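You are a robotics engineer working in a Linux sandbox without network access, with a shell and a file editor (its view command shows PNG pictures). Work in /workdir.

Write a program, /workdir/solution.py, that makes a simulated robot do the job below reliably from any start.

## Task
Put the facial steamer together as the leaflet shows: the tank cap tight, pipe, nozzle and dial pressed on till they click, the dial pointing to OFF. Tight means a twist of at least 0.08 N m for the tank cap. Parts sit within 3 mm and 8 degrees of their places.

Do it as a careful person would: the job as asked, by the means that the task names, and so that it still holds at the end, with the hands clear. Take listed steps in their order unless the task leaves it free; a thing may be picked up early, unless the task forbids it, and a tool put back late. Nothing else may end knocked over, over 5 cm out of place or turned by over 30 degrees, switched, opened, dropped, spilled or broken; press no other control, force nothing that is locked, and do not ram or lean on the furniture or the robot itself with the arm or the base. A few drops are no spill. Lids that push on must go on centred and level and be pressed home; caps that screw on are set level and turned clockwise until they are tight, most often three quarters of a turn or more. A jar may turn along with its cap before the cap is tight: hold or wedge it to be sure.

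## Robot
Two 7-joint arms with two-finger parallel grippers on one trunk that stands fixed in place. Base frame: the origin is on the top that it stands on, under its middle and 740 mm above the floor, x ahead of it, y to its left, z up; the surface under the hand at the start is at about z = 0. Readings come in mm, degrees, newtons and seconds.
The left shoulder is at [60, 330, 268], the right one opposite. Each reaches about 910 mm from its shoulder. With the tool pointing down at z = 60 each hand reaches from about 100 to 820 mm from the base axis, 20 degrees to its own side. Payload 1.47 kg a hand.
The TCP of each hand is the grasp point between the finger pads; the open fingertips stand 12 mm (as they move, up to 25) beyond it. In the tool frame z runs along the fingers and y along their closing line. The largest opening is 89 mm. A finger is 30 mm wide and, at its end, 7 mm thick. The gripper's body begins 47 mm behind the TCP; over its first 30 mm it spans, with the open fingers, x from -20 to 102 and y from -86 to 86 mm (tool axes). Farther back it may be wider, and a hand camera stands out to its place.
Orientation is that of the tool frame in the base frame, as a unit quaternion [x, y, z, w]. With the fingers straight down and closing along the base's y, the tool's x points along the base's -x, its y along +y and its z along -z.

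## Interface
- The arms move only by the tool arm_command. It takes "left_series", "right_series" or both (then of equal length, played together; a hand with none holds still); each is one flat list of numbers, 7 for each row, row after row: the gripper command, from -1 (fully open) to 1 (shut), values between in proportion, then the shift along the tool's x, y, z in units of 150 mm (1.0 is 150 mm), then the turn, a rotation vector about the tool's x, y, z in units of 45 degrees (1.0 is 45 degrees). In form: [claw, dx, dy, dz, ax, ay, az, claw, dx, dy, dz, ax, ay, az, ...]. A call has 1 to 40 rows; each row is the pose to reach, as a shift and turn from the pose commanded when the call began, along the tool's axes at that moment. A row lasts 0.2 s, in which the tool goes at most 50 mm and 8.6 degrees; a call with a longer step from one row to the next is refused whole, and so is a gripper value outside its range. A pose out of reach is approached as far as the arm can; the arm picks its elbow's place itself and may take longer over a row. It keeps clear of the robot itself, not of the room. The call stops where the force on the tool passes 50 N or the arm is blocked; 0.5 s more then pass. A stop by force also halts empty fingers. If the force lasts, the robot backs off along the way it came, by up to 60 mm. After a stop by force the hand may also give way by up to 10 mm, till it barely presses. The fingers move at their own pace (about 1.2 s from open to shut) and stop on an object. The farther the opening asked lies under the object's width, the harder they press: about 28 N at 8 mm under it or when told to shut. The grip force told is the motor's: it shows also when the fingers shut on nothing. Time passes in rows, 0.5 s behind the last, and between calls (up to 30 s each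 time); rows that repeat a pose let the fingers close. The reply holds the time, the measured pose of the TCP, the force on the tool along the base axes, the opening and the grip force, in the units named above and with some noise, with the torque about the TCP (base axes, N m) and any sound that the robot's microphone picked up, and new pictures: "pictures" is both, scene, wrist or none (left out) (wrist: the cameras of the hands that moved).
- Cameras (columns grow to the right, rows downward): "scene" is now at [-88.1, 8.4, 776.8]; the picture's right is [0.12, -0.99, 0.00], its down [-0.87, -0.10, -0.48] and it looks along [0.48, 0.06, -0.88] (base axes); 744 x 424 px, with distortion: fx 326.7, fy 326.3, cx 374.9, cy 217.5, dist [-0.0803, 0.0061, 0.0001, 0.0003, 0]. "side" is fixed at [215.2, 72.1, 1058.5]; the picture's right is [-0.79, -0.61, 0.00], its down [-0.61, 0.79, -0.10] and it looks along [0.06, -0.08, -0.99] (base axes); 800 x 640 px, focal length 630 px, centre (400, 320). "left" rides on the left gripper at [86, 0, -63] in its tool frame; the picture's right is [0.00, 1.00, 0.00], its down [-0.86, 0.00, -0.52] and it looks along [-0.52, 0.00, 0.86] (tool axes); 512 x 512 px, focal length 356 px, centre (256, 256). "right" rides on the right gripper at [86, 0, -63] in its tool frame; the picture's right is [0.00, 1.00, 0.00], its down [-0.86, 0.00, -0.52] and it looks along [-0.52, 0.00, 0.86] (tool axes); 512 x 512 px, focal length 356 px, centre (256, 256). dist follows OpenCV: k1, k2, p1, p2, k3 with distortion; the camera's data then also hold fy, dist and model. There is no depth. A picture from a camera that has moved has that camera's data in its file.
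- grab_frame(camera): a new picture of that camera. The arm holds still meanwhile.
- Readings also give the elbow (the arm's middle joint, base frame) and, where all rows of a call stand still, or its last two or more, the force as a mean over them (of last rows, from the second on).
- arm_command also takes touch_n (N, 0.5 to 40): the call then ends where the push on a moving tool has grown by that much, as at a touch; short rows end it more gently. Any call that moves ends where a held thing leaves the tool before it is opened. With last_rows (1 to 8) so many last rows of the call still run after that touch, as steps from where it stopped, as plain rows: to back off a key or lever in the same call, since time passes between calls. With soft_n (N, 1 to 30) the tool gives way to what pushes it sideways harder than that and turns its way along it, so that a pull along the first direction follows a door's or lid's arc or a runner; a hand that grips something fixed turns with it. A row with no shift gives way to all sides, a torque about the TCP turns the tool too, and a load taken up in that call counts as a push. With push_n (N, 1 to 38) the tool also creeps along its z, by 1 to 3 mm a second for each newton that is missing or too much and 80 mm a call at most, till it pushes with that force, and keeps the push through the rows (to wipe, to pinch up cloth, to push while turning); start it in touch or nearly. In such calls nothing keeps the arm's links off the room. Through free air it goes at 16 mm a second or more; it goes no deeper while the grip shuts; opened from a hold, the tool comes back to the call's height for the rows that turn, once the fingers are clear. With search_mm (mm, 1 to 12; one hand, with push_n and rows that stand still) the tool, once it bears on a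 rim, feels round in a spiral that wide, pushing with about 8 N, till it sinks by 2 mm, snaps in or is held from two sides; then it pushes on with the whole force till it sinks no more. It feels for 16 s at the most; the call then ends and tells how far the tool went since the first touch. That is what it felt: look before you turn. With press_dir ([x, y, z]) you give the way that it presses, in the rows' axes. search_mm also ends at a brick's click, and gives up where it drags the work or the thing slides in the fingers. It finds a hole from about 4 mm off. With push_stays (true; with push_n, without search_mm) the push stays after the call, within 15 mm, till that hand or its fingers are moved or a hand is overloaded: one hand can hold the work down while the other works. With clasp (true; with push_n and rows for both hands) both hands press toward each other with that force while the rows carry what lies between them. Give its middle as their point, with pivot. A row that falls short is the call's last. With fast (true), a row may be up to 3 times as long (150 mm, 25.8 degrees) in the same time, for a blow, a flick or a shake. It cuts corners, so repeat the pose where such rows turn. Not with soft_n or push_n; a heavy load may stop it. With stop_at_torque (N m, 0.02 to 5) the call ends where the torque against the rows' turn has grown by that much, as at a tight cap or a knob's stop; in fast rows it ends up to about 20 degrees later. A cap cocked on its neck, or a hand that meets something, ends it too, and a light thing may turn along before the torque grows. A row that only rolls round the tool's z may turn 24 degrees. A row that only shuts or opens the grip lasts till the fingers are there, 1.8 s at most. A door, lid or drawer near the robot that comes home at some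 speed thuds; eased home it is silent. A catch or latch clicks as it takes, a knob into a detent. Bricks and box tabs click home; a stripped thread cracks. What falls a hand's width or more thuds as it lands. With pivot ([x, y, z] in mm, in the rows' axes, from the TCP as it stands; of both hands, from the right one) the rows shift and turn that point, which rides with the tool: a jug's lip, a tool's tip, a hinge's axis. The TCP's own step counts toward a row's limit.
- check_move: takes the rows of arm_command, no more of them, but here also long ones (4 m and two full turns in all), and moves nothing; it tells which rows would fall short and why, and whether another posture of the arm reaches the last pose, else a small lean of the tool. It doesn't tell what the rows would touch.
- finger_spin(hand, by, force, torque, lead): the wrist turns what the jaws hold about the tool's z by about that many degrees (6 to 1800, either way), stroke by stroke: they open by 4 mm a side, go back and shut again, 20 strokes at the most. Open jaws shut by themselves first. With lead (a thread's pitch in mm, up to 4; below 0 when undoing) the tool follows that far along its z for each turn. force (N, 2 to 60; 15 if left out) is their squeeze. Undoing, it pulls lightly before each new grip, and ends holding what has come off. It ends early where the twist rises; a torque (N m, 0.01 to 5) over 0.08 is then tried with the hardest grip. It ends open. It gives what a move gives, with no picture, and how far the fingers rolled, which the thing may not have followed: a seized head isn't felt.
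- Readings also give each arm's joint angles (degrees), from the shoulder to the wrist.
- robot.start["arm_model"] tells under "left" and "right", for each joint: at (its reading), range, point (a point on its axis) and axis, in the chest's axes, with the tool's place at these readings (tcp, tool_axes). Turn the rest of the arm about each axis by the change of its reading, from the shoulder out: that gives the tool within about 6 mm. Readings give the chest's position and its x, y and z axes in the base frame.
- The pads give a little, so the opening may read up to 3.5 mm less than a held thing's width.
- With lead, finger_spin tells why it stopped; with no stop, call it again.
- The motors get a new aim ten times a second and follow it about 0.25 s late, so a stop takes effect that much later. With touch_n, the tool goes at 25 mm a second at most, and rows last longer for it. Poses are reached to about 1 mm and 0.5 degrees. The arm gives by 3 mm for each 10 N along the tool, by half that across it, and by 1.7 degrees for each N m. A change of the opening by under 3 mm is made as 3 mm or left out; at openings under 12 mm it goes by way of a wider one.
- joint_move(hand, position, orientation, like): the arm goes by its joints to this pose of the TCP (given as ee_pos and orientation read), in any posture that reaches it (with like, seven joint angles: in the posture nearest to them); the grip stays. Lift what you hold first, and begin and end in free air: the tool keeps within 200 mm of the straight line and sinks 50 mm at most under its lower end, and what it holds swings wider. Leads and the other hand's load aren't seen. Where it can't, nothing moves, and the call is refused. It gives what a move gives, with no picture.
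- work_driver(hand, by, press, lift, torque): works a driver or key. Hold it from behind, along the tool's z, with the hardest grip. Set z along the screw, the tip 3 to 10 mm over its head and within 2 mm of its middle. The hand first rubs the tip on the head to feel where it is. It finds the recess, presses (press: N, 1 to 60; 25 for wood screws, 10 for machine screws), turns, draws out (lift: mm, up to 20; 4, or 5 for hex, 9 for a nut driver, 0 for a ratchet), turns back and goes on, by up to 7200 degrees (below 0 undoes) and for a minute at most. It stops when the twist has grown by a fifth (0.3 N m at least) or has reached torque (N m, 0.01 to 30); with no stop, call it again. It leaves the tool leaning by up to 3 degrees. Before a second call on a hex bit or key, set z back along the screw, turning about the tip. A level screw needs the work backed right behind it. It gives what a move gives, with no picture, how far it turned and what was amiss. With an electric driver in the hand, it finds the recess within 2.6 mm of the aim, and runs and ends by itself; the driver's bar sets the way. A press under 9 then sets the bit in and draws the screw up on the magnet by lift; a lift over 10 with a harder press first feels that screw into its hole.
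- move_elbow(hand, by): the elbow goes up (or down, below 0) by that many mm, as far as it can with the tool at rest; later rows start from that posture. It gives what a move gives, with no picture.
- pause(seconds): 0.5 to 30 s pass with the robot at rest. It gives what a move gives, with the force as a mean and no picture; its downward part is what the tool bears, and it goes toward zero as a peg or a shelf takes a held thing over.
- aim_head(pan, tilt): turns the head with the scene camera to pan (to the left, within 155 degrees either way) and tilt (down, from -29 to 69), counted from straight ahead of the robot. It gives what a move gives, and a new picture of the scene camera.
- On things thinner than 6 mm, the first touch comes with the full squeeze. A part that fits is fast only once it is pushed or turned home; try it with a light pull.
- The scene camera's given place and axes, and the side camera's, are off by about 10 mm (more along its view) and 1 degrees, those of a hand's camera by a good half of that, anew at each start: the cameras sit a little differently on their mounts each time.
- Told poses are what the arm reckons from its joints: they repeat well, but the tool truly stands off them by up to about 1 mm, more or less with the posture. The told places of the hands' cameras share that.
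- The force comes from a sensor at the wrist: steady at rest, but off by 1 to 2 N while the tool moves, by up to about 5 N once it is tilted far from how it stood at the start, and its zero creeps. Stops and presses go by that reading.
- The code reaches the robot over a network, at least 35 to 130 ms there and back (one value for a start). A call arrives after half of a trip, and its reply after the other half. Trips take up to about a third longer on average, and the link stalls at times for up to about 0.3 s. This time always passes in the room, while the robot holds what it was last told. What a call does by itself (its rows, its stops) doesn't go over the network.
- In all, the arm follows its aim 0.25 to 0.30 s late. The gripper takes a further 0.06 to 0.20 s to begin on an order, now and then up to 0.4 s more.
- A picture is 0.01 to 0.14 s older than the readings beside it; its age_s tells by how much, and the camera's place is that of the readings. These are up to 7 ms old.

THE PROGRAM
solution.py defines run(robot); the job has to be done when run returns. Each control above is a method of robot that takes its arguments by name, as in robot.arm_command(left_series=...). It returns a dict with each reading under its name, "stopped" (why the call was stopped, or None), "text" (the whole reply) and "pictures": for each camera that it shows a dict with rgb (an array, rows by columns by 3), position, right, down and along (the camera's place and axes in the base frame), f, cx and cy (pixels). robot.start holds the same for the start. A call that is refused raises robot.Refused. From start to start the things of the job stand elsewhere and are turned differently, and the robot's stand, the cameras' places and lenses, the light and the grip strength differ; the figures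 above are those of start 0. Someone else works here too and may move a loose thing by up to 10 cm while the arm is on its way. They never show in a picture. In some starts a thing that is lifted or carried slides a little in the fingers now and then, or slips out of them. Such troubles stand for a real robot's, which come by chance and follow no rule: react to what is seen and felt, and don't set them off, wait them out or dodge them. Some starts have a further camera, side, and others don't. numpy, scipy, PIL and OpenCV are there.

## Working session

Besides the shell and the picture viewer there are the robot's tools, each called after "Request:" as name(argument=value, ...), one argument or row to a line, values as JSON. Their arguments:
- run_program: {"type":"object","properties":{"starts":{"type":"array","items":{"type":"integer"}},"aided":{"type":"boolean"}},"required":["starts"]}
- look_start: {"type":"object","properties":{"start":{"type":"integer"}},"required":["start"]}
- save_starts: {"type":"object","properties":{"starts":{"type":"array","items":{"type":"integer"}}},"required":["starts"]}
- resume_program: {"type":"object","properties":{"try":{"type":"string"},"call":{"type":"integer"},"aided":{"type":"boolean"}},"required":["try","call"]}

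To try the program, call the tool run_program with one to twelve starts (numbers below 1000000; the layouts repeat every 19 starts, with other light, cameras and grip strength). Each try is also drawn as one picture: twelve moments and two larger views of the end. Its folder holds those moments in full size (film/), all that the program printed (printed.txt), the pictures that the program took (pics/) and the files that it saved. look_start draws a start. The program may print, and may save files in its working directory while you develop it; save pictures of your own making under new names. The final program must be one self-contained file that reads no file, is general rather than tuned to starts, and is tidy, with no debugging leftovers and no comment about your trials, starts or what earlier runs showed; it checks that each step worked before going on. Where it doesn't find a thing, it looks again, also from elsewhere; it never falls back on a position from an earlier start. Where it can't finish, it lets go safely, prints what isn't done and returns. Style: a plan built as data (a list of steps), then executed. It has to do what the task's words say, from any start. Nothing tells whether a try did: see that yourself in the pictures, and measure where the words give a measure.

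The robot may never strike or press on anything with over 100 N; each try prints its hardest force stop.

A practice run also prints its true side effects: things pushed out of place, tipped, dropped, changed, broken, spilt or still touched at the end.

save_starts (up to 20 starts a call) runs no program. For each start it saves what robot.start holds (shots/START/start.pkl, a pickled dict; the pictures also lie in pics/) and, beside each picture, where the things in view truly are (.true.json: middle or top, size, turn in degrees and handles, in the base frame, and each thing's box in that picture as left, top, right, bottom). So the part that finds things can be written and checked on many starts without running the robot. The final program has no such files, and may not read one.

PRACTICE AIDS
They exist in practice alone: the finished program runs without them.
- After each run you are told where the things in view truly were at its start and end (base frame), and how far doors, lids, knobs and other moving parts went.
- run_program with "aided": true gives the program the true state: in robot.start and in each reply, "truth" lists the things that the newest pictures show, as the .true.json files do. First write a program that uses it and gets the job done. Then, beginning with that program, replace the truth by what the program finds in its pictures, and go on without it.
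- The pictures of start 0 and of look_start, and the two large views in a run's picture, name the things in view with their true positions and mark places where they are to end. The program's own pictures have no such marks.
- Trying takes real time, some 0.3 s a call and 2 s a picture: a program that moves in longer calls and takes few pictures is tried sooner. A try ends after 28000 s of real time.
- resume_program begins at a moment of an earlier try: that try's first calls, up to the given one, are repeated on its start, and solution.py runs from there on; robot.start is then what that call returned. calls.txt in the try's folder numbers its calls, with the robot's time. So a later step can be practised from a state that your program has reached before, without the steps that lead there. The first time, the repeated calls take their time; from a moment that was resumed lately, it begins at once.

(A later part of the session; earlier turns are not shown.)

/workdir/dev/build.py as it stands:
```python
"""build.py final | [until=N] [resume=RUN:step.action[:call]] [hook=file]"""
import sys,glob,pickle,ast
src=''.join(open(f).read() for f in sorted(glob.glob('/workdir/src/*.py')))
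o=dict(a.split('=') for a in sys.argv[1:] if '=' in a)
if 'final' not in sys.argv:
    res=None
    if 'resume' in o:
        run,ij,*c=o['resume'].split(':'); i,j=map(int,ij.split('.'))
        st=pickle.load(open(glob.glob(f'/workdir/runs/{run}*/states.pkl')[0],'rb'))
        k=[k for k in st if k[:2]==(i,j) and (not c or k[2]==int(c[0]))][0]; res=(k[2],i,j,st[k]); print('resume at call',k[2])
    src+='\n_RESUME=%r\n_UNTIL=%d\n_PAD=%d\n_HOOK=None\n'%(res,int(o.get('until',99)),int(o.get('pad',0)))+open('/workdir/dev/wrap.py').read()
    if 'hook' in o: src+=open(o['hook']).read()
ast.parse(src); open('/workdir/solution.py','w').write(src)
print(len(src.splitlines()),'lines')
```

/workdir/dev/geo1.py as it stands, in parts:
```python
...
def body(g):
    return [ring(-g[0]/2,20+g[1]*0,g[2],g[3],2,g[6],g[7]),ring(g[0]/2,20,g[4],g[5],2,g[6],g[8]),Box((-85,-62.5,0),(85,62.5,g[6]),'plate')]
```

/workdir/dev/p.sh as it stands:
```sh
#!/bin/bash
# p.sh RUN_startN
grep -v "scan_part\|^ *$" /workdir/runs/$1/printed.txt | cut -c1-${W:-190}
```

```bash
cd /workdir && cp solution_v10.py solution.py; for s in 317 301 308 314; do echo "--- $s"; grep -E "INJECT|held |TROUBLE|SWUNG|insert>feel" runs/073_start$s/printed.txt | awk '/insert>feel/{n++; next} /INJECT/{if(n)print "      feels",n; n=0} {print} END{print "      feels",n}' | sed 's/before err/b/; s/after err/a/; s/  */ /g' | cut -c1-110 | tr '\n' '|' | sed 's/|!! INJECT offset/\n/g; s/| held [a-z]*//g'; echo; done; dev/p.sh 073_start301 | grep -n "^25[0-9] \|^24[5-9] " | cut -c1-220
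```

```text
--- 317
!! INJECT offset filter [2.5 0. 6. ] b[ 1.6 2.6 -5.9] a[-0.7 -0.7 -1.6] SLIDE -4.3 b[-0.9 -1.3 -1.7] a[-0.9 -1.3 -1.7] | feels 1
 tank [2.5 0. 6. ] b[ 0.9 0.5 -5.8] a[ 0.2 -0.8 0.9] SLIDE -6.6 b[0.4 0.1 1. ] a[0.4 0.1 1. ] | feels 1
 cap [4.5 0. 3. ] b[-3.8 -0.6 -2.6] a[ 0.6 -0.1 0.1] SLIDE -2.7 b[ 0.3 -0.4 0.2] a[ 0.3 -0.4 0.2] | feels 1
 pipe [-4.5 0. 0.5] b[-3.1 -2.6 -0.3] a[ 0.5 -0.5 -0.1] SLIDE -0.2 b[ 0.4 0. -0.2] a[ 0.4 0. -0.2] | feels 1
 basket [4.5 0. 6. ] b[ 3.6 2.6 -6.5] a[-0.3 -0.4 -0.6] SLIDE -5.9 b[ 0.4 -0.6 -0.6] a[ 0.4 -0.6 -0.6] | feels 1
 wick [-4.5 0. -2. ] b[-3.4 -2.6 2.6] a[0.8 0.1 0.8] SLIDE 1.8 b[0.9 0.2 0.4] a[0.9 0.2 0.4] | feels 1
 nozzle [0. 0. 6.] b[ 0.3 -0.1 -6. ] -0.6 a[-0.1 -0.4 -0.5] -0.6 SLIDE -5.5 b[-0. -0.1 -0.8] -0.6 a[-0. -0.1 -0.8] -0.6 | feels 1
 dial [-4.5 0. 0.5] b[ 4.2 -1.4 -0.9] 0.3 a[ 4.2 -1.4 -0.9] 0.3  b[ 4.5 -0.7 -0.2] 0.3 a[-0.4 0.9 0.8] 0.3 SLIDE -1.0|TROUBLES| feels 2|
--- 301
!! INJECT offset filter [-2.5 0. 6. ] b[-2.1 1.8 -6.3] a[-0.5 0.6 -0.9] SLIDE -5.4 b[-0.9 0.8 -1.2] a[-0.9 0.8 -1.2] | feels 1
 tank [-4.5 0. 6. ] b[-3.5 3.7 -5.9] a[-0.1 0.7 0.9] SLIDE -6.8 b[0.2 0.6 1. ] a[0.2 0.6 1. ] | feels 1
 cap [-4.5 0. 3. ] b[-0.7 -4.6 -3.5] a[-0.9 -0.1 -0.4] SLIDE -3.1 b[-1.3 0.3 0. ] a[-1.3 0.3 0. ] |257 t461 r set_on>take>pick>feel [ 303.3 -338.2 131.1] yaw-180 j7 3 F[0.7 0.5 0. ] T[-0.1, 0.1, 0.0] w19.6 ['s|!! TROUBLE the pipe left the fingers| feels 1
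 pipe [4.5 0. 0.5] b[ 2.7 3.4 -0.9] a[ 0. -0.7 -0.3] SLIDE -0.6 b[ 0.7 -1.2 -0. ] a[ 0.7 -1.2 -0. ] | feels 1
 basket [4.5 0. 6. ] b[ 2.8 2.9 -5.5] a[ 0.3 -1.6 -0. ] SLIDE -5.5 b[ 0.6 -1.5 -0.9] a[ 0.6 -1.5 -0.9] | feels 1
 wick [4.5 0. 6. ] b[ 2.4 3.8 -5.9] a[0.9 0.4 0.9] SLIDE -6.8 b[ 1.1 -0.2 0.7] a[ 1.1 -0.2 0.7] | feels 1
 nozzle [0. 0. 6.] b[-0.1 -1. -5.5] -0.5 a[-0.4 -1.4 0.1] -0.5 SLIDE -5.6 b[-0. -0.7 -0.1] -0.5 a[-0. -0.7 -0.1] -0.5 | feels 1
 dial [4.5 0. 0.5] b[-5.9 1.9 -1. ] -0.5 a[ 0.9 -0.6 -1.5] -0.5 SLIDE 0.5 b[1.5 0. 0.1] 1.4 a[1.5 0. 0.1] 1.4 |TROUBLES| feels 1|
--- 308
!! INJECT offset filter [-2.5 0. 6. ] b[-1.4 1.3 -6.2] a[-0.8 0.3 -1.5] SLIDE -4.7 b[-0.6 -0.2 -1.6] a[-0.6 -0.2 -1.6] | feels 1
 tank [2.5 0. 6. ] b[ 2. -1.6 -6. ] a[0.3 0.3 0.1] SLIDE -6.1 b[0. 0.4 0.2] a[0. 0.4 0.2] | feels 1
 cap [ 4.5 0. -2. ] b[0.9 4.6 2.6] a[0.6 0.1 0.3] SLIDE 2.3 b[ 0.7 -0.7 0.2] a[ 0.7 -0.7 0.2] | feels 1
 pipe [-4.5 0. 0.5] b[-2.6 -4.1 -0.3] a[-0.2 -0.7 -0.7] SLIDE 0.4 b[-0.9 -0.7 -0.6] a[-0.9 -0.7 -0.6] | feels 1
 basket [4.5 0. 6. ] b[ 2.2 3.3 -5.6] a[-0.8 -1.3 -0.5] SLIDE -5.1 b[-0.9 -1.2 -0.7] a[-0.9 -1.2 -0.7] | feels 1
 wick [0. 0. 6.] b[ 0.3 0.3 -6.1] a[-0.3 -1.5 -1.7] SLIDE -4.4 b[-1.2 -1.4 -1.5] a[-1.2 -1.4 -1.5] | feels 1
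 nozzle [-4.5 0. 6. ] b[-4.1 1.6 -6. ] -0.2 a[ 0. 0.2 -0.4] -0.2 SLIDE -5.6 b[-0.2 -0.2 0.4] -0.2 a[-0.2 -0.2 0.4] -0.2 | feels 1
 dial [4.5 0. 0.5] b[-3.4 1.6 0.3] 0.1 a[ 0.6 -1. 0.3] 0.1  b[ 1.2 -1.3 -0.1] 0.1 a[ 1.2 -1.3 -0.1] 0.1 |TROUBLES| feels 1|
--- 314
!! INJECT offset filter [4.5 0. 6. ] b[ 3.3 3. -5.8] a[-1.4 -0.8 -0.8] SLIDE -5.0 b[-0.8 -0.8 -0.8] a[-0.8 -0.8 -0.8] | feels 1
 tank [-2.5 0. 6. ] b[-2.3 -1.9 -6.2] a[-0.2 -0.3 0.4] SLIDE -6.6 b[-0.2 -0.3 0.4] a[-0.2 -0.3 0.4] | feels 1
 cap [-4.5 0. 3. ] b[ 4.4 -1.7 -3.2] a[-0.2 0.1 -0.1] SLIDE -3.1 b[ 0.3 0.3 -0.1] a[ 0.3 0.3 -0.1] | feels 1
 pipe [-4.5 0. 0.5] b[-3.5 -1.7 -0.6] a[ 0.3 -0.1 -0.5] SLIDE -0.1 b[ 0.4 -0.3 -0.5] a[ 0.4 -0.3 -0.5] | feels 1
 basket [ 0. 0. -2.] b[-0.3 -0.1 2.1] a[-0.3 -0.1 2.1]  b[0.7 0.3 2.3] a[0.7 0.3 2.3] | feels 1
 wick [ 0. 0. -2.] b[0.5 0.2 1.6] a[0.5 0.2 1.6]  b[-0.1 0.1 1.6] a[-0.1 0.1 1.6] | feels 1
 nozzle [ 2.5 0. -2. ] b[ 2.2 -1.3 1.5] 0.4 a[ 2.2 -1.3 1.5] 0.4  b[ 2.2 -0.4 1.6] 0.4 a[ 2.2 -0.4 1.6] 0.4 | feels 1
 dial [4.5 0. 0.5] b[-3.6 3.2 -0.6] 0.3 a[ 0.5 -0.8 -0.7] 0.3 SLIDE 0.1 b[ 1.4 -1.7 -0.6] 3.3 a[ 1.4 -1.7 -0.6] 3.3 |TROUBLES| feels 3|
388:245 t444 l set_on>take>choose_grip>hands_for>use>park>move [341.4 482.4 294. ] yaw-152 j7 13 F[ 0.  -0.4 -0.8] T[0.05, -0.02, 0.01] w40.0  
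389:246 t446 l set_on>take>choose_grip>hands_for>use>park>move>raise_elbow [341.8 482.4 293.9] yaw-152 j7 9 F[ 0.1 -0.3 -0.5] T[0.03, 0.0, 0.02] w40.0  
390:247 pause {'seconds': 0.5}
392:250 t450 r set_on>take>pick>come_over>fly>move [ 307.9 -338.4  209.4] yaw-180 j7 3 F[0.6 0.4 0.5] T[-0.07, 0.1, 0.01] w42.8  
393:251 LOOK r set_on>take>pick>come_over>look [ 307.7 -338.5  210.3]
398:252 t454 r set_on>take>pick>come_over>lower>feel [ 308.2 -338.3  146. ] yaw-180 j7 3 F[0.7 0.4 0.3] T[-0.07, 0.08, 0.01] w42.8  
399:253 LOOK r set_on>take>pick>come_over>look [ 308.1 -338.3  145.9]
404:254 t456 r set_on>take>pick>lower>move [ 303.4 -338.4  145.8] yaw-180 j7 3 F[0.6 0.5 0.1] T[-0.09, 0.08, 0.01] w42.8  
405:255 t458 r set_on>take>pick>lower>feel [ 303.7 -337.9  115.8] yaw-180 j7 3 F[0.6 0.4 0.2] T[-0.06, 0.08, 0.01] w42.8  
406:256 t460 r set_on>take>pick>set_opening [ 303.7 -338.   115.7] yaw-180 j7 3 F[0.7 0.4 0.3] T[-0.06, 0.1, 0.01] w29.5  
407:257 t461 r set_on>take>pick>feel [ 303.3 -338.2  131.1] yaw-180 j7 3 F[0.7 0.5 0. ] T[-0.1, 0.1, 0.0] w19.6  ['stopped in row 3 (right hand): the held thing left the tool; the commanded pose
408:258 t462 r set_on>take>pick>feel>let_go>set_opening [ 303.3 -338.2  131. ] yaw-180 j7 3 F[0.7 0.5 0.1] T[-0.09, 0.09, 0.0] w28.8  
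411:259 t464 r back_off>lift>rise>move [ 303.4 -338.3  209.9] yaw-180 j7 3 F[ 0.5  0.6 -0.1] T[-0.11, 0.07, -0.01] w28.8  
```

```bash
cd /workdir && python dev/build.py final && cp -r src src_v11 && cp solution.py solution_v11.py && md5sum solution.py && awk 'length>120' solution.py | wc -l && (python -m pyflakes solution.py 2>&1 | head -5); grep -n "open(\|_TRUTH\|truth" solution.py | head; sed -n '/^def see_held/,/^def pinches/p' solution.py
```

```text
2220 lines
eb7e7dd5a4fb768f1abc69a311333c7b  solution.py
0
python3.13: No module named pyflakes
def see_held(hand, view):
    """Looks how the load has slid or swung between the pads; tells whether it is seen to have kept its bearing."""
    part, held, level = hand.load.part, hand.carried(), spun(yaw_of(hand.tool))
    pads = hand.tool @ pose((0, 0, fingertip(hand.width) - 6))

    def slid(asides, step):
        return [shifted(held, apply(level, (aside, 0, rise)))
                for aside, rise in product(asides, np.arange(part.grip - part.height, 9, step))]

    def fit(guess):
        return refine([view], part.model, guess, [], (2, 0.5, 2, 0, 4, 0), 5, level)

    found = fit(held)
    guesses = [(-Match(view, part.model, guess, reach=2).support(), guess) for guess in slid(range(-6, 7, 3), 1)]
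    found = best(map(fit, ranked(guesses, 3)), found.support, 0) or found
    if found.support < SURE:
        guesses = [pads @ tipped(swing) @ inverse(pads) @ guess
                   for guess, swing in product(slid(range(-10, 11, 5), 4), range(-60, 61, 10))]
        guesses = [(-Match(view, part.model, guess, reach=5).clearness(), guess) for guess in guesses]
        found = best(map(fit, ranked(guesses, 6)), found.support + 0.15, 0) or found
    swung = found.support > SURE and angle_between(held, found.pose) > 7
    slide = apply(found.pose, UP * part.grip) - apply(held, UP * part.grip)
    moved = found.support > FAINT and np.linalg.norm(slide) > LEAST_SLIDE
    where = found.pose if swung else shifted(held, slide * moved)
    marked = read_mark(view, where) if part is DIAL else None
    hand.load.pose = inverse(hand.tool) @ (where if marked is None else marked)
    return found.support > FAINT and not swung


def pinches(part, where, goal):
```

Request:
run_program(
  starts=[324,325,326,327,328,329,330,331,332,333,334,335],
  aided=false,
)

```text
start 324: the program ran to its end; ended at 750 s after 417 calls; force stops 0; side effects: none; picture: runs/074_start324/film.png
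truly, at the start (base frame, mm): steamer body middle [180.0, -160.0, 32.0], turned -90.0 degrees; charcoal filter middle [245.0, 57.0, 19.0], turned -90.0 degrees; water tank middle [235.0, 122.0, 53.0], turned -90.0 degrees; aroma basket middle [172.0, -442.0, 18.0], turned -84.0 degrees; aroma wick middle [242.0, -439.0, 23.0], turned -84.0 degrees; tank cap middle [175.0, -8.0, 13.0], turned -90.0 degrees; steam pipe middle [253.0, -594.0, 54.0], turned -84.0 degrees; swivel nozzle middle [236.0, -513.0, 41.0], turned -64.0 degrees; dial knob middle [245.0, -3.0, 13.0], turned -150.0 degrees; steamer leaflet middle [488.0, -223.0, 133.0], turned -103.0 degrees; left steamer tray middle [205.0, 77.0, 7.0], turned -90.0 degrees; right steamer tray middle [210.0, -523.0, 7.0], turned -84.0 degrees
truly, at the end (base frame, mm): steamer body middle [180.0, -160.0, 32.0], turned -90.0 degrees; charcoal filter middle [202.0, -118.0, 60.0], turned -165.0 degrees; water tank middle [202.0, -118.0, 94.0], turned -31.0 degrees; aroma basket middle [202.0, -204.0, 141.0], turned 5.0 degrees; aroma wick middle [203.0, -204.0, 149.0], turned 7.0 degrees; tank cap middle [202.0, -118.0, 139.0], turned 74.0 degrees; steam pipe middle [202.0, -204.0, 95.0], turned 21.0 degrees; swivel nozzle middle [193.0, -204.0, 168.0], turned -90.0 degrees; dial knob middle [143.0, -160.0, 54.0], turned -91.0 degrees; right steamer tray middle [210.0, -523.0, 7.0], turned -84.0 degrees; aloe stock carton middle [590.0, 415.0, 55.0], turned -88.0 degrees; honey stock carton middle [590.0, 175.0, 55.0], turned -91.0 degrees; olive stock carton middle [590.0, -630.0, 55.0], turned -92.0 degrees; left steamer tray middle [205.0, 77.0, 7.0], turned -90.0 degrees; steamer leaflet middle [488.0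, -223.0, 133.0], turned -103.0 degrees
The steamer is put together.

start 325: the program ran to its end; ended at 756 s after 426 calls; force stops 0; side effects: none; picture: runs/074_start325/film.png
truly, at the start (base frame, mm): steamer body middle [299.0, 24.0, 32.0], turned -91.0 degrees; charcoal filter middle [345.0, 257.0, 19.0], turned -90.0 degrees; water tank middle [335.0, 322.0, 53.0], turned -90.0 degrees; aroma basket middle [273.0, -227.0, 18.0], turned -76.0 degrees; aroma wick middle [342.0, -215.0, 23.0], turned -76.0 degrees; tank cap middle [275.0, 192.0, 13.0], turned -90.0 degrees; steam pipe middle [375.0, -367.0, 54.0], turned -76.0 degrees; swivel nozzle middle [347.0, -289.0, 41.0], turned -56.0 degrees; dial knob middle [345.0, 197.0, 13.0], turned -150.0 degrees; left steamer tray middle [305.0, 277.0, 7.0], turned -90.0 degrees; steamer leaflet middle [608.0, -7.0, 133.0], turned -98.0 degrees; right steamer tray middle [323.0, -302.0, 7.0], turned -76.0 degrees
truly, at the end (base frame, mm): steamer body middle [299.0, 24.0, 32.0], turned -91.0 degrees; charcoal filter middle [322.0, 66.0, 60.0], turned -91.0 degrees; water tank middle [322.0, 65.0, 94.0], turned -47.0 degrees; aroma basket middle [320.0, -21.0, 141.0], turned -62.0 degrees; aroma wick middle [320.0, -20.0, 149.0], turned -77.0 degrees; tank cap middle [322.0, 65.0, 139.0], turned 178.0 degrees; steam pipe middle [320.0, -21.0, 95.0], turned -32.0 degrees; swivel nozzle middle [311.0, -20.0, 168.0], turned -92.0 degrees; dial knob middle [262.0, 25.0, 54.0], turned -92.0 degrees; right steamer tray middle [323.0, -302.0, 7.0], turned -76.0 degrees; left steamer tray middle [305.0, 277.0, 7.0], turned -90.0 degrees; olive stock carton middle [690.0, -430.0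, 55.0], turned -92.0 degrees; honey stock carton middle [690.0, 375.0, 55.0], turned -91.0 degrees; aloe stock carton middle [690.0, 615.0, 55.0], turned -88.0 degrees
The steamer is put together.

start 326: the program ran to its end; ended at 821 s after 471 calls; force stops 0; side effects: none; picture: runs/074_start326/film.png
truly, at the start (base frame, mm): steamer body middle [246.0, 41.0, 32.0], turned -90.0 degrees; charcoal filter middle [295.0, 307.0, 19.0], turned -90.0 degrees; water tank middle [285.0, 372.0, 53.0], turned -90.0 degrees; aroma basket middle [216.0, -193.0, 18.0], turned -92.0 degrees; aroma wick middle [286.0, -201.0, 23.0], turned -92.0 degrees; tank cap middle [225.0, 242.0, 13.0], turned -90.0 degrees; steam pipe middle [275.0, -356.0, 54.0], turned -92.0 degrees; swivel nozzle middle [270.0, -273.0, 41.0], turned -72.0 degrees; dial knob middle [295.0, 247.0, 13.0], turned -150.0 degrees; steamer leaflet middle [540.0, -33.0, 133.0], turned -85.0 degrees; left steamer tray middle [255.0, 327.0, 7.0], turned -90.0 degrees; right steamer tray middle [243.0, -279.0, 7.0], turned -92.0 degrees; olive stock carton middle [640.0, -380.0, 55.0], turned -92.0 degrees; honey stock carton middle [640.0, 425.0, 55.0], turned -91.0 degrees
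truly, at the end (base frame, mm): steamer body middle [248.0, 78.0, 32.0], turned -88.0 degrees; charcoal filter middle [269.0, 120.0, 60.0], turned -88.0 degrees; water tank middle [268.0, 120.0, 94.0], turned -67.0 degrees; aroma basket middle [271.0, 35.0, 141.0], turned -75.0 degrees; aroma wick middle [272.0, 35.0, 149.0], turned -60.0 degrees; tank cap middle [268.0, 120.0, 139.0], turned -23.0 degrees; steam pipe middle [271.0, 34.0, 95.0], turned -31.0 degrees; swivel nozzle middle [262.0, 34.0, 168.0], turned -88.0 degrees; dial knob middle [211.0, 76.0, 54.0], turned -89.0 degrees; right steamer tray middle [243.0, -279.0, 7.0], turned -92.0 degrees; left steamer tray middle [255.0, 327.0, 7.0], turned -90.0 degrees; olive stock carton middle [640.0, -380.0, 55.0], turned -92.0 degrees; honey stock carton middle [640.0, 425.0, 55.0], turned -91.0 degrees; steamer leaflet middle [540.0, -33.0, 133.0], turned -85.0 degrees; aloe stock carton middle [640.0, 665.0, 55.0], turned -88.0 degrees
The steamer is put together.

start 327: the program ran to its end; ended at 770 s after 430 calls; force stops 0; side effects: none; picture: runs/074_start327/film.png
truly, at the start (base frame, mm): steamer body middle [259.0, 73.0, 32.0], turned -109.0 degrees; charcoal filter middle [295.0, 307.0, 19.0], turned -90.0 degrees; water tank middle [285.0, 372.0, 53.0], turned -90.0 degrees; aroma basket middle [216.0, -169.0, 18.0], turned -88.0 degrees; aroma wick middle [286.0, -171.0, 23.0], turned -88.0 degrees; tank cap middle [225.0, 242.0, 13.0], turned -90.0 degrees; steam pipe middle [287.0, -326.0, 54.0], turned -88.0 degrees; swivel nozzle middle [276.0, -244.0, 41.0], turned -68.0 degrees; dial knob middle [295.0, 247.0, 13.0], turned -150.0 degrees; steamer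 leaflet middle [522.0, -5.0, 133.0], turned -105.0 degrees; left steamer tray middle [255.0, 327.0, 7.0], turned -90.0 degrees; honey stock carton middle [640.0, 425.0, 55.0], turned -91.0 degrees; right steamer tray middle [249.0, -253.0, 7.0], turned -88.0 degrees
truly, at the end (base frame, mm): steamer body middle [260.0, 73.0, 32.0], turned -109.0 degrees; charcoal filter middle [294.0, 105.0, 60.0], turned -94.0 degrees; water tank middle [294.0, 106.0, 94.0], turned -118.0 degrees; aroma basket middle [267.0, 24.0, 141.0], turned -76.0 degrees; aroma wick middle [267.0, 24.0, 149.0], turned -76.0 degrees; tank cap middle [294.0, 106.0, 139.0], turned 122.0 degrees; steam pipe middle [266.0, 24.0, 95.0], turned -31.0 degrees; swivel nozzle middle [258.0, 27.0, 168.0], turned -108.0 degrees; dial knob middle [224.0, 85.0, 54.0], turned -109.0 degrees; right steamer tray middle [249.0, -253.0, 7.0], turned -88.0 degrees; left steamer tray middle [255.0, 327.0, 7.0], turned -90.0 degrees; olive stock carton middle [640.0, -380.0, 55.0], turned -92.0 degrees; honey stock carton middle [640.0, 425.0, 55.0], turned -91.0 degrees; steamer leaflet middle [522.0, -5.0, 133.0], turned -105.0 degrees; aloe stock carton middle [640.0, 665.0, 55.0], turned -88.0 degrees
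The steamer is put together.

start 328: the program ran to its end; ended at 819 s after 439 calls; force stops 0; side effects: none; picture: runs/074_start328/film.png
truly, at the start (base frame, mm): steamer body middle [246.0, 73.0, 32.0], turned -89.0 degrees; charcoal filter middle [295.0, 307.0, 19.0], turned -90.0 degrees; water tank middle [285.0, 372.0, 53.0], turned -90.0 degrees; aroma basket middle [220.0, -197.0, 18.0], turned -76.0 degrees; aroma wick middle [289.0, -185.0, 23.0], turned -76.0 degrees; tank cap middle [225.0, 242.0, 13.0], turned -90.0 degrees; steam pipe middle [322.0, -336.0, 54.0], turned -76.0 degrees; swivel nozzle middle [294.0, -259.0, 41.0], turned -56.0 degrees; dial knob middle [295.0, 247.0, 13.0], turned -150.0 degrees; steamer leaflet middle [532.0, -8.0, 133.0], turned -84.0 degrees; left steamer tray middle [255.0, 327.0, 7.0], turned -90.0 degrees; right steamer tray middle [270.0, -272.0, 7.0], turned -76.0 degrees; honey stock carton middle [640.0, 425.0, 55.0], turned -91.0 degrees
truly, at the end (base frame, mm): steamer body middle [246.0, 73.0, 32.0], turned -89.0 degrees; charcoal filter middle [268.0, 115.0, 60.0], turned -89.0 degrees; water tank middle [268.0, 115.0, 94.0], turned -57.0 degrees; aroma basket middle [270.0, 30.0, 141.0], turned -59.0 degrees; aroma wick middle [270.0, 30.0, 149.0], turned -62.0 degrees; tank cap middle [268.0, 115.0, 139.0], turned -15.0 degrees; steam pipe middle [269.0, 29.0, 95.0], turned -14.0 degrees; swivel nozzle middle [261.0, 28.0, 168.0], turned -85.0 degrees; dial knob middle [209.0, 72.0, 54.0], turned -90.0 degrees; right steamer tray middle [270.0, -272.0, 7.0], turned -76.0 degrees; left steamer tray middle [255.0, 327.0, 7.0], turned -90.0 degrees; olive stock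 carton middle [640.0, -380.0, 55.0], turned -92.0 degrees; honey stock carton middle [640.0, 425.0, 55.0], turned -91.0 degrees; steamer leaflet middle [532.0, -8.0, 133.0], turned -84.0 degrees; aloe stock carton middle [640.0, 665.0, 55.0], turned -88.0 degrees
The steamer is put together.

start 329: the program ran to its end; ended at 839 s after 460 calls; force stops 0; side effects: none; picture: runs/074_start329/film.png
truly, at the start (base frame, mm): steamer body middle [323.0, 16.0, 32.0], turned -106.0 degrees; charcoal filter middle [345.0, 257.0, 19.0], turned -90.0 degrees; water tank middle [335.0, 322.0, 53.0], turned -90.0 degrees; aroma basket middle [277.0, -194.0, 18.0], turned -96.0 degrees; aroma wick middle [346.0, -206.0, 23.0], turned -96.0 degrees; tank cap middle [275.0, 192.0, 13.0], turned -90.0 degrees; steam pipe middle [326.0, -360.0, 54.0], turned -96.0 degrees; swivel nozzle middle [326.0, -277.0, 41.0], turned -76.0 degrees; dial knob middle [345.0, 197.0, 13.0], turned -150.0 degrees; steamer leaflet middle [598.0, -49.0, 133.0], turned -90.0 degrees; right steamer tray middle [299.0, -281.0, 7.0], turned -96.0 degrees; left steamer tray middle [305.0, 277.0, 7.0], turned -90.0 degrees; olive stock carton middle [690.0, -430.0, 55.0], turned -92.0 degrees
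truly, at the end (base frame, mm): steamer body middle [323.0, 15.0, 32.0], turned -106.0 degrees; charcoal filter middle [357.0, 49.0, 60.0], turned -84.0 degrees; water tank middle [356.0, 50.0, 94.0], turned -93.0 degrees; aroma basket middle [332.0, -33.0, 141.0], turned -84.0 degrees; aroma wick middle [332.0, -33.0, 149.0], turned -82.0 degrees; tank cap middle [356.0, 50.0, 139.0], turned 132.0 degrees; steam pipe middle [332.0, -33.0, 95.0], turned -54.0 degrees; swivel nozzle middle [324.0, -31.0, 168.0], turned -106.0 degrees; dial knob middle [288.0, 26.0, 54.0], turned -105.0 degrees; right steamer tray middle [299.0, -281.0, 7.0], turned -96.0 degrees; left steamer tray middle [305.0, 277.0, 7.0], turned -90.0 degrees; olive stock carton middle [690.0, -430.0, 55.0], turned -92.0 degrees; honey stock carton middle [690.0, 375.0, 55.0], turned -91.0 degrees; aloe stock carton middle [690.0, 615.0, 55.0], turned -88.0 degrees
Trying to click the pipe into its socket: the pipe left the fingers.
The steamer is put together.

start 330: the program ran to its end; ended at 771 s after 426 calls; force stops 0; side effects: none; picture: runs/074_start330/film.png
truly, at the start (base frame, mm): steamer body middle [259.0, 54.0, 32.0], turned -112.0 degrees; charcoal filter middle [295.0, 307.0, 19.0], turned -90.0 degrees; water tank middle [285.0, 372.0, 53.0], turned -90.0 degrees; aroma basket middle [219.0, -195.0, 18.0], turned -94.0 degrees; aroma wick middle [288.0, -205.0, 23.0], turned -94.0 degrees; tank cap middle [225.0, 242.0, 13.0], turned -90.0 degrees; steam pipe middle [272.0, -360.0, 54.0], turned -94.0 degrees; swivel nozzle middle [270.0, -277.0, 41.0], turned -74.0 degrees; dial knob middle [295.0, 247.0, 13.0], turned -150.0 degrees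; steamer leaflet middle [545.0, -30.0, 133.0], turned -84.0 degrees; right steamer tray middle [243.0, -282.0, 7.0], turned -94.0 degrees; left steamer tray middle [255.0, 327.0, 7.0], turned -90.0 degrees
truly, at the end (base frame, mm): steamer body middle [259.0, 54.0, 32.0], turned -112.0 degrees; charcoal filter middle [295.0, 85.0, 60.0], turned -97.0 degrees; water tank middle [296.0, 85.0, 94.0], turned -118.0 degrees; aroma basket middle [263.0, 5.0, 141.0], turned -85.0 degrees; aroma wick middle [263.0, 5.0, 149.0], turned -71.0 degrees; tank cap middle [296.0, 85.0, 139.0], turned 138.0 degrees; steam pipe middle [263.0, 5.0, 95.0], turned -25.0 degrees; swivel nozzle middle [255.0, 8.0, 168.0], turned -112.0 degrees; dial knob middle [225.0, 68.0, 54.0], turned -112.0 degrees; right steamer tray middle [243.0, -282.0, 7.0], turned -94.0 degrees; left steamer tray middle [255.0, 327.0, 7.0], turned -90.0 degrees; olive stock carton middle [640.0, -380.0, 55.0], turned -92.0 degrees; honey stock carton middle [640.0, 425.0, 55.0], turned -91.0 degrees; steamer leaflet middle [545.0, -30.0, 133.0], turned -84.0 degrees; aloe stock carton middle [640.0, 665.0, 55.0], turned -88.0 degrees
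The steamer is put together.

start 331: the program ran to its end; ended at 795 s after 434 calls; force stops 0; side effects: none; picture: runs/074_start331/film.png
truly, at the start (base frame, mm): steamer body middle [260.0, 66.0, 32.0], turned -100.0 degrees; charcoal filter middle [300.0, 308.0, 19.0], turned -90.0 degrees; water tank middle [290.0, 373.0, 53.0], turned -90.0 degrees; aroma basket middle [221.0, -182.0, 18.0], turned -79.0 degrees; aroma wick middle [291.0, -173.0, 23.0], turned -79.0 degrees; tank cap middle [230.0, 243.0, 13.0], turned -90.0 degrees; steam pipe middle [316.0, -326.0, 54.0], turned -79.0 degrees; swivel nozzle middle [292.0, -247.0, 41.0], turned -59.0 degrees; dial knob middle [300.0, 248.0, 13.0], turned -150.0 degrees; steamer leaflet middle [547.0, 69.0, 133.0], turned -85.0 degrees; left steamer tray middle [260.0, 328.0, 7.0], turned -90.0 degrees; honey stock carton middle [640.0, 425.0, 55.0], turned -91.0 degrees; right steamer tray middle [267.0, -260.0, 7.0], turned -79.0 degrees
truly, at the end (base frame, mm): steamer body middle [260.0, 65.0, 32.0], turned -100.0 degrees; charcoal filter middle [289.0, 102.0, 60.0], turned -85.0 degrees; water tank middle [289.0, 103.0, 94.0], turned -71.0 degrees; aroma basket middle [274.0, 18.0, 141.0], turned -62.0 degrees; aroma wick middle [274.0, 19.0, 149.0], turned -59.0 degrees; tank cap middle [289.0, 103.0, 139.0], turned 146.0 degrees; steam pipe middle [274.0, 18.0, 95.0], turned -14.0 degrees; swivel nozzle middle [265.0, 20.0, 168.0], turned -100.0 degrees; dial knob middle [224.0, 72.0, 54.0], turned -102.0 degrees; right steamer tray middle [267.0, -260.0, 7.0], turned -79.0 degrees; left steamer tray middle [260.0, 328.0, 7.0], turned -90.0 degrees; olive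 stock carton middle [640.0, -380.0, 55.0], turned -92.0 degrees; honey stock carton middle [640.0, 425.0, 55.0], turned -91.0 degrees; aloe stock carton middle [640.0, 665.0, 55.0], turned -88.0 degrees
The steamer is put together.

start 332: the program ran to its end; ended at 768 s after 439 calls; force stops 0; side effects: none; picture: runs/074_start332/film.png
truly, at the start (base frame, mm): steamer body middle [207.0, -193.0, 32.0], turned -73.0 degrees; charcoal filter middle [245.0, 57.0, 19.0], turned -90.0 degrees; water tank middle [235.0, 122.0, 53.0], turned -90.0 degrees; aroma basket middle [178.0, -437.0, 18.0], turned -93.0 degrees; aroma wick middle [248.0, -446.0, 23.0], turned -93.0 degrees; tank cap middle [175.0, -8.0, 13.0], turned -90.0 degrees; steam pipe middle [235.0, -600.0, 54.0], turned -93.0 degrees; swivel nozzle middle [231.0, -518.0, 41.0], turned -73.0 degrees; dial knob middle [245.0, -3.0, 13.0], turned -150.0 degrees; steamer leaflet middle [481.0, -267.0, 133.0], turned -100.0 degrees; honey stock carton middle [590.0, 175.0, 55.0], turned -91.0 degrees; right steamer tray middle [204.0, -524.0, 7.0], turned -93.0 degrees; left steamer tray middle [205.0, 77.0, 7.0], turned -90.0 degrees
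truly, at the end (base frame, mm): steamer body middle [244.0, -172.0, 32.0], turned -96.0 degrees; charcoal filter middle [271.0, -133.0, 60.0], turned -96.0 degrees; water tank middle [270.0, -133.0, 94.0], turned 31.0 degrees; aroma basket middle [262.0, -218.0, 141.0], turned -24.0 degrees; aroma wick middle [262.0, -218.0, 149.0], turned -9.0 degrees; tank cap middle [270.0, -133.0, 139.0], turned 154.0 degrees; steam pipe middle [261.0, -218.0, 95.0], turned -14.0 degrees; swivel nozzle middle [252.0, -218.0, 169.0], turned -96.0 degrees; dial knob middle [207.0, -168.0, 54.0], turned -97.0 degrees; right steamer tray middle [204.0, -524.0, 7.0], turned -93.0 degrees; aloe stock carton middle [590.0, 415.0, 55.0], turned -88.0 degrees; honey stock carton middle [590.0, 175.0, 55.0], turned -91.0 degrees; olive stock carton middle [590.0, -630.0, 55.0], turned -92.0 degrees; steamer leaflet middle [481.0, -267.0, 133.0], turned -100.0 degrees; left steamer tray middle [205.0, 77.0, 7.0], turned -90.0 degrees
The steamer is put together.

start 333: the program ran to its end; ended at 765 s after 454 calls; force stops 0; side effects: none; picture: runs/074_start333/film.png
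truly, at the start (base frame, mm): steamer body middle [214.0, -240.0, 32.0], turned -90.0 degrees; charcoal filter middle [245.0, 7.0, 19.0], turned -90.0 degrees; water tank middle [235.0, 72.0, 53.0], turned -90.0 degrees; aroma basket middle [174.0, -459.0, 18.0], turned -85.0 degrees; aroma wick middle [244.0, -458.0, 23.0], turned -85.0 degrees; tank cap middle [175.0, -58.0, 13.0], turned -90.0 degrees; steam pipe middle [252.0, -613.0, 54.0], turned -85.0 degrees; swivel nozzle middle [237.0, -532.0, 41.0], turned -65.0 degrees; dial knob middle [245.0, -53.0, 13.0], turned -150.0 degrees; honey stock carton middle [590.0, 125.0, 55.0], turned -91.0 degrees; steamer leaflet middle [490.0, -323.0, 133.0], turned -99.0 degrees; left steamer tray middle [205.0, 27.0, 7.0], turned -90.0 degrees; right steamer tray middle [211.0, -541.0, 7.0], turned -85.0 degrees
truly, at the end (base frame, mm): steamer body middle [237.0, -209.0, 32.0], turned -110.0 degrees; charcoal filter middle [272.0, -177.0, 60.0], turned -110.0 degrees; water tank middle [272.0, -177.0, 94.0], turned -26.0 degrees; aroma basket middle [242.0, -258.0, 141.0], turned -17.0 degrees; aroma wick middle [242.0, -258.0, 149.0], turned -15.0 degrees; tank cap middle [272.0, -177.0, 139.0], turned 64.0 degrees; steam pipe middle [242.0, -258.0, 95.0], turned -1.0 degrees; swivel nozzle middle [234.0, -255.0, 168.0], turned -110.0 degrees; dial knob middle [202.0, -196.0, 54.0], turned -111.0 degrees; right steamer tray middle [211.0, -541.0, 7.0], turned -85.0 degrees; aloe stock carton middle [590.0, 365.0, 55.0], turned -88.0 degrees; honey stock carton middle [590.0, 125.0, 55.0], turned -91.0 degrees; steamer leaflet middle [490.0, -323.0, 133.0], turned -99.0 degrees; olive stock carton middle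 [590.0, -680.0, 55.0], turned -92.0 degrees
The steamer is put together.

start 334: the program ran to its end; ended at 799 s after 468 calls; force stops 0; side effects: none; picture: runs/074_start334/film.png
truly, at the start (base frame, mm): steamer body middle [204.0, -244.0, 32.0], turned -78.0 degrees; charcoal filter middle [245.0, 7.0, 19.0], turned -90.0 degrees; water tank middle [235.0, 72.0, 53.0], turned -90.0 degrees; aroma basket middle [163.0, -437.0, 18.0], turned -89.0 degrees; aroma wick middle [233.0, -441.0, 23.0], turned -89.0 degrees; tank cap middle [175.0, -58.0, 13.0], turned -90.0 degrees; steam pipe middle [231.0, -596.0, 54.0], turned -89.0 degrees; swivel nozzle middle [221.0, -514.0, 41.0], turned -69.0 degrees; dial knob middle [245.0, -53.0, 13.0], turned -150.0 degrees; steamer leaflet middle [470.0, -279.0, 133.0], turned -101.0 degrees; honey stock carton middle [590.0, 125.0, 55.0], turned -91.0 degrees; left steamer tray middle [205.0, 27.0, 7.0], turned -90.0 degrees; right steamer tray middle [194.0, -522.0, 7.0], turned -89.0 degrees
truly, at the end (base frame, mm): steamer body middle [228.0, -212.0, 32.0], turned -99.0 degrees; charcoal filter middle [256.0, -174.0, 60.0], turned 171.0 degrees; water tank middle [256.0, -174.0, 94.0], turned 94.0 degrees; aroma basket middle [243.0, -259.0, 141.0], turned -22.0 degrees; aroma wick middle [242.0, -259.0, 149.0], turned -22.0 degrees; tank cap middle [256.0, -174.0, 139.0], turned -177.0 degrees; steam pipe middle [243.0, -259.0, 95.0], turned -8.0 degrees; swivel nozzle middle [234.0, -258.0, 169.0], turned -98.0 degrees; dial knob middle [191.0, -207.0, 54.0], turned -99.0 degrees; right steamer tray middle [194.0, -522.0, 7.0], turned -89.0 degrees; aloe stock carton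 middle [590.0, 365.0, 55.0], turned -88.0 degrees; honey stock carton middle [590.0, 125.0, 55.0], turned -91.0 degrees; olive stock carton middle [590.0, -680.0, 55.0], turned -92.0 degrees
The steamer is put together.

start 335: the program ran to its end; ended at 851 s after 480 calls; force stops 0; side effects: none; picture: runs/074_start335/film.png
truly, at the start (base frame, mm): steamer body middle [193.0, -178.0, 32.0], turned -83.0 degrees; charcoal filter middle [245.0, 57.0, 19.0], turned -90.0 degrees; water tank middle [235.0, 122.0, 53.0], turned -90.0 degrees; aroma basket middle [173.0, -409.0, 18.0], turned -90.0 degrees; aroma wick middle [243.0, -414.0, 23.0], turned -90.0 degrees; tank cap middle [175.0, -8.0, 13.0], turned -90.0 degrees; steam pipe middle [237.0, -569.0, 54.0], turned -90.0 degrees; swivel nozzle middle [230.0, -487.0, 41.0], turned -70.0 degrees; dial knob middle [245.0, -3.0, 13.0], turned -150.0 degrees; steamer leaflet middle [481.0, -194.0, 133.0], turned -96.0 degrees; honey stock carton middle [590.0, 175.0, 55.0], turned -91.0 degrees; left steamer tray middle [205.0, 77.0, 7.0], turned -90.0 degrees; right steamer tray middle [203.0, -494.0, 7.0], turned -90.0 degrees
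truly, at the end (base frame, mm): steamer body middle [196.0, -182.0, 32.0], turned -103.0 degrees; charcoal filter middle [228.0, -146.0, 60.0], turned -103.0 degrees; water tank middle [227.0, -146.0, 94.0], turned -25.0 degrees; aroma basket middle [208.0, -230.0, 141.0], turned -35.0 degrees; aroma wick middle [208.0, -229.0, 149.0], turned -14.0 degrees; tank cap middle [227.0, -146.0, 139.0], turned 89.0 degrees; steam pipe middle [208.0, -230.0, 95.0], turned -4.0 degrees; swivel nozzle middle [199.0, -228.0, 168.0], turned -99.0 degrees; dial knob middle [160.0, -173.0, 54.0], turned -107.0 degrees; right steamer tray middle [203.0, -494.0, 7.0], turned -90.0 degrees; aloe stock carton middle [590.0, 415.0, 55.0], turned -88.0 degrees; honey stock carton middle [590.0, 175.0, 55.0], turned -91.0 degrees; olive stock carton middle [590.0, -630.0, 55.0], turned -92.0 degrees; left steamer tray middle [205.0, 77.0, 7.0], turned -90.0 degrees
The steamer is put together.
```

```bash
cd /workdir && md5sum solution.py solution_v11.py runs/074_start335/solution.py && cat > dev/chk.py <<'EOF'
import numpy as np
# start: body(x,y,yaw) filter tank basket wick cap pipe nozzle(x,y,z,yaw) dial(x,y,z,yaw)
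R={324:((180,-160,-90),(202,-118,60),(202,-118,94),(202,-204,141),(203,-204,149),(202,-118,139),(202,-204,95),(193,-204,168,-90),(143,-160,54,-91)),
325:((299,24,-91),(322,66,60),(322,65,94),(320,-21,141),(320,-20,149),(322,65,139),(320,-21,95),(311,-20,168,-92),(262,25,54,-92)),
326:((248,78,-88),(269,120,60),(268,120,94),(271,35,141),(272,35,149),(268,120,139),(271,34,95),(262,34,168,-88),(211,76,54,-89)),
327:((260,73,-109),(294,105,60),(294,106,94),(267,24,141),(267,24,149),(294,106,139),(266,24,95),(258,27,168,-108),(224,85,54,-109)),
328:((246,73,-89),(268,115,60),(268,115,94),(270,30,141),(270,30,149),(268,115,139),(269,29,95),(261,28,168,-85),(209,72,54,-90)),
329:((323,15,-106),(357,49,60),(356,50,94),(332,-33,141),(332,-33,149),(356,50,139),(332,-33,95),(324,-31,168,-106),(288,26,54,-105)),
330:((259,54,-112),(295,85,60),(296,85,94),(263,5,141),(263,5,149),(296,85,139),(263,5,95),(255,8,168,-112),(225,68,54,-112)),
331:((260,65,-100),(289,102,60),(289,103,94),(274,18,141),(274,19,149),(289,103,139),(274,18,95),(265,20,168,-100),(224,72,54,-102)),
332:((244,-172,-96),(271,-133,60),(270,-133,94),(262,-218,141),(262,-218,149),(270,-133,139),(261,-218,95),(252,-218,169,-96),(207,-168,54,-97)),
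333:((237,-209,-110),(272,-177,60),(272,-177,94),(242,-258,141),(242,-258,149),(272,-177,139),(242,-258,95),(234,-255,168,-110),(202,-196,54,-111)),
334:((228,-212,-99),(256,-174,60),(256,-174,94),(243,-259,141),(242,-259,149),(256,-174,139),(243,-259,95),(234,-258,169,-98),(191,-207,54,-99)),
335:((196,-182,-103),(228,-146,60),(227,-146,94),(208,-230,141),(208,-229,149),(227,-146,139),(208,-230,95),(199,-228,168,-99),(160,-173,54,-107))}
W,S=(-42,22),(44,22); G=[(*W,60),(*W,94),(*S,141),(*S,149),(*W,139),(*S,95),(44,13,168),(0,-37,54)]
def check(R):
  for k,(b,*P) in R.items():
    a=np.radians(b[2]); M=np.array([[np.cos(a),-np.sin(a)],[np.sin(a),np.cos(a)]])
    e=[np.linalg.norm(np.r_[M@g[:2]+b[:2],g[2]]-p[:3]) for g,p in zip(G,P)]
    print(k,'worst %.1f mm'%max(e),'nozzle',P[6][3]-b[2],'dial',P[7][3]-b[2])
if __name__=='__main__': check(R)
EOF
python dev/chk.py
```

```text
eb7e7dd5a4fb768f1abc69a311333c7b  solution.py
eb7e7dd5a4fb768f1abc69a311333c7b  solution_v11.py
eb7e7dd5a4fb768f1abc69a311333c7b  runs/074_start335/solution.py
324 worst 1.0 mm nozzle 0 dial -1
325 worst 0.7 mm nozzle -1 dial -1
326 worst 1.0 mm nozzle 0 dial -1
327 worst 1.0 mm nozzle 1 dial 0
328 worst 1.7 mm nozzle 4 dial -1
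329 worst 1.3 mm nozzle 0 dial 1
330 worst 0.9 mm nozzle 0 dial 0
331 worst 1.2 mm nozzle 0 dial -2
332 worst 1.4 mm nozzle 0 dial -1
333 worst 0.6 mm nozzle 0 dial -1
334 worst 1.1 mm nozzle 1 dial 0
335 worst 1.1 mm nozzle 4 dial -4
```

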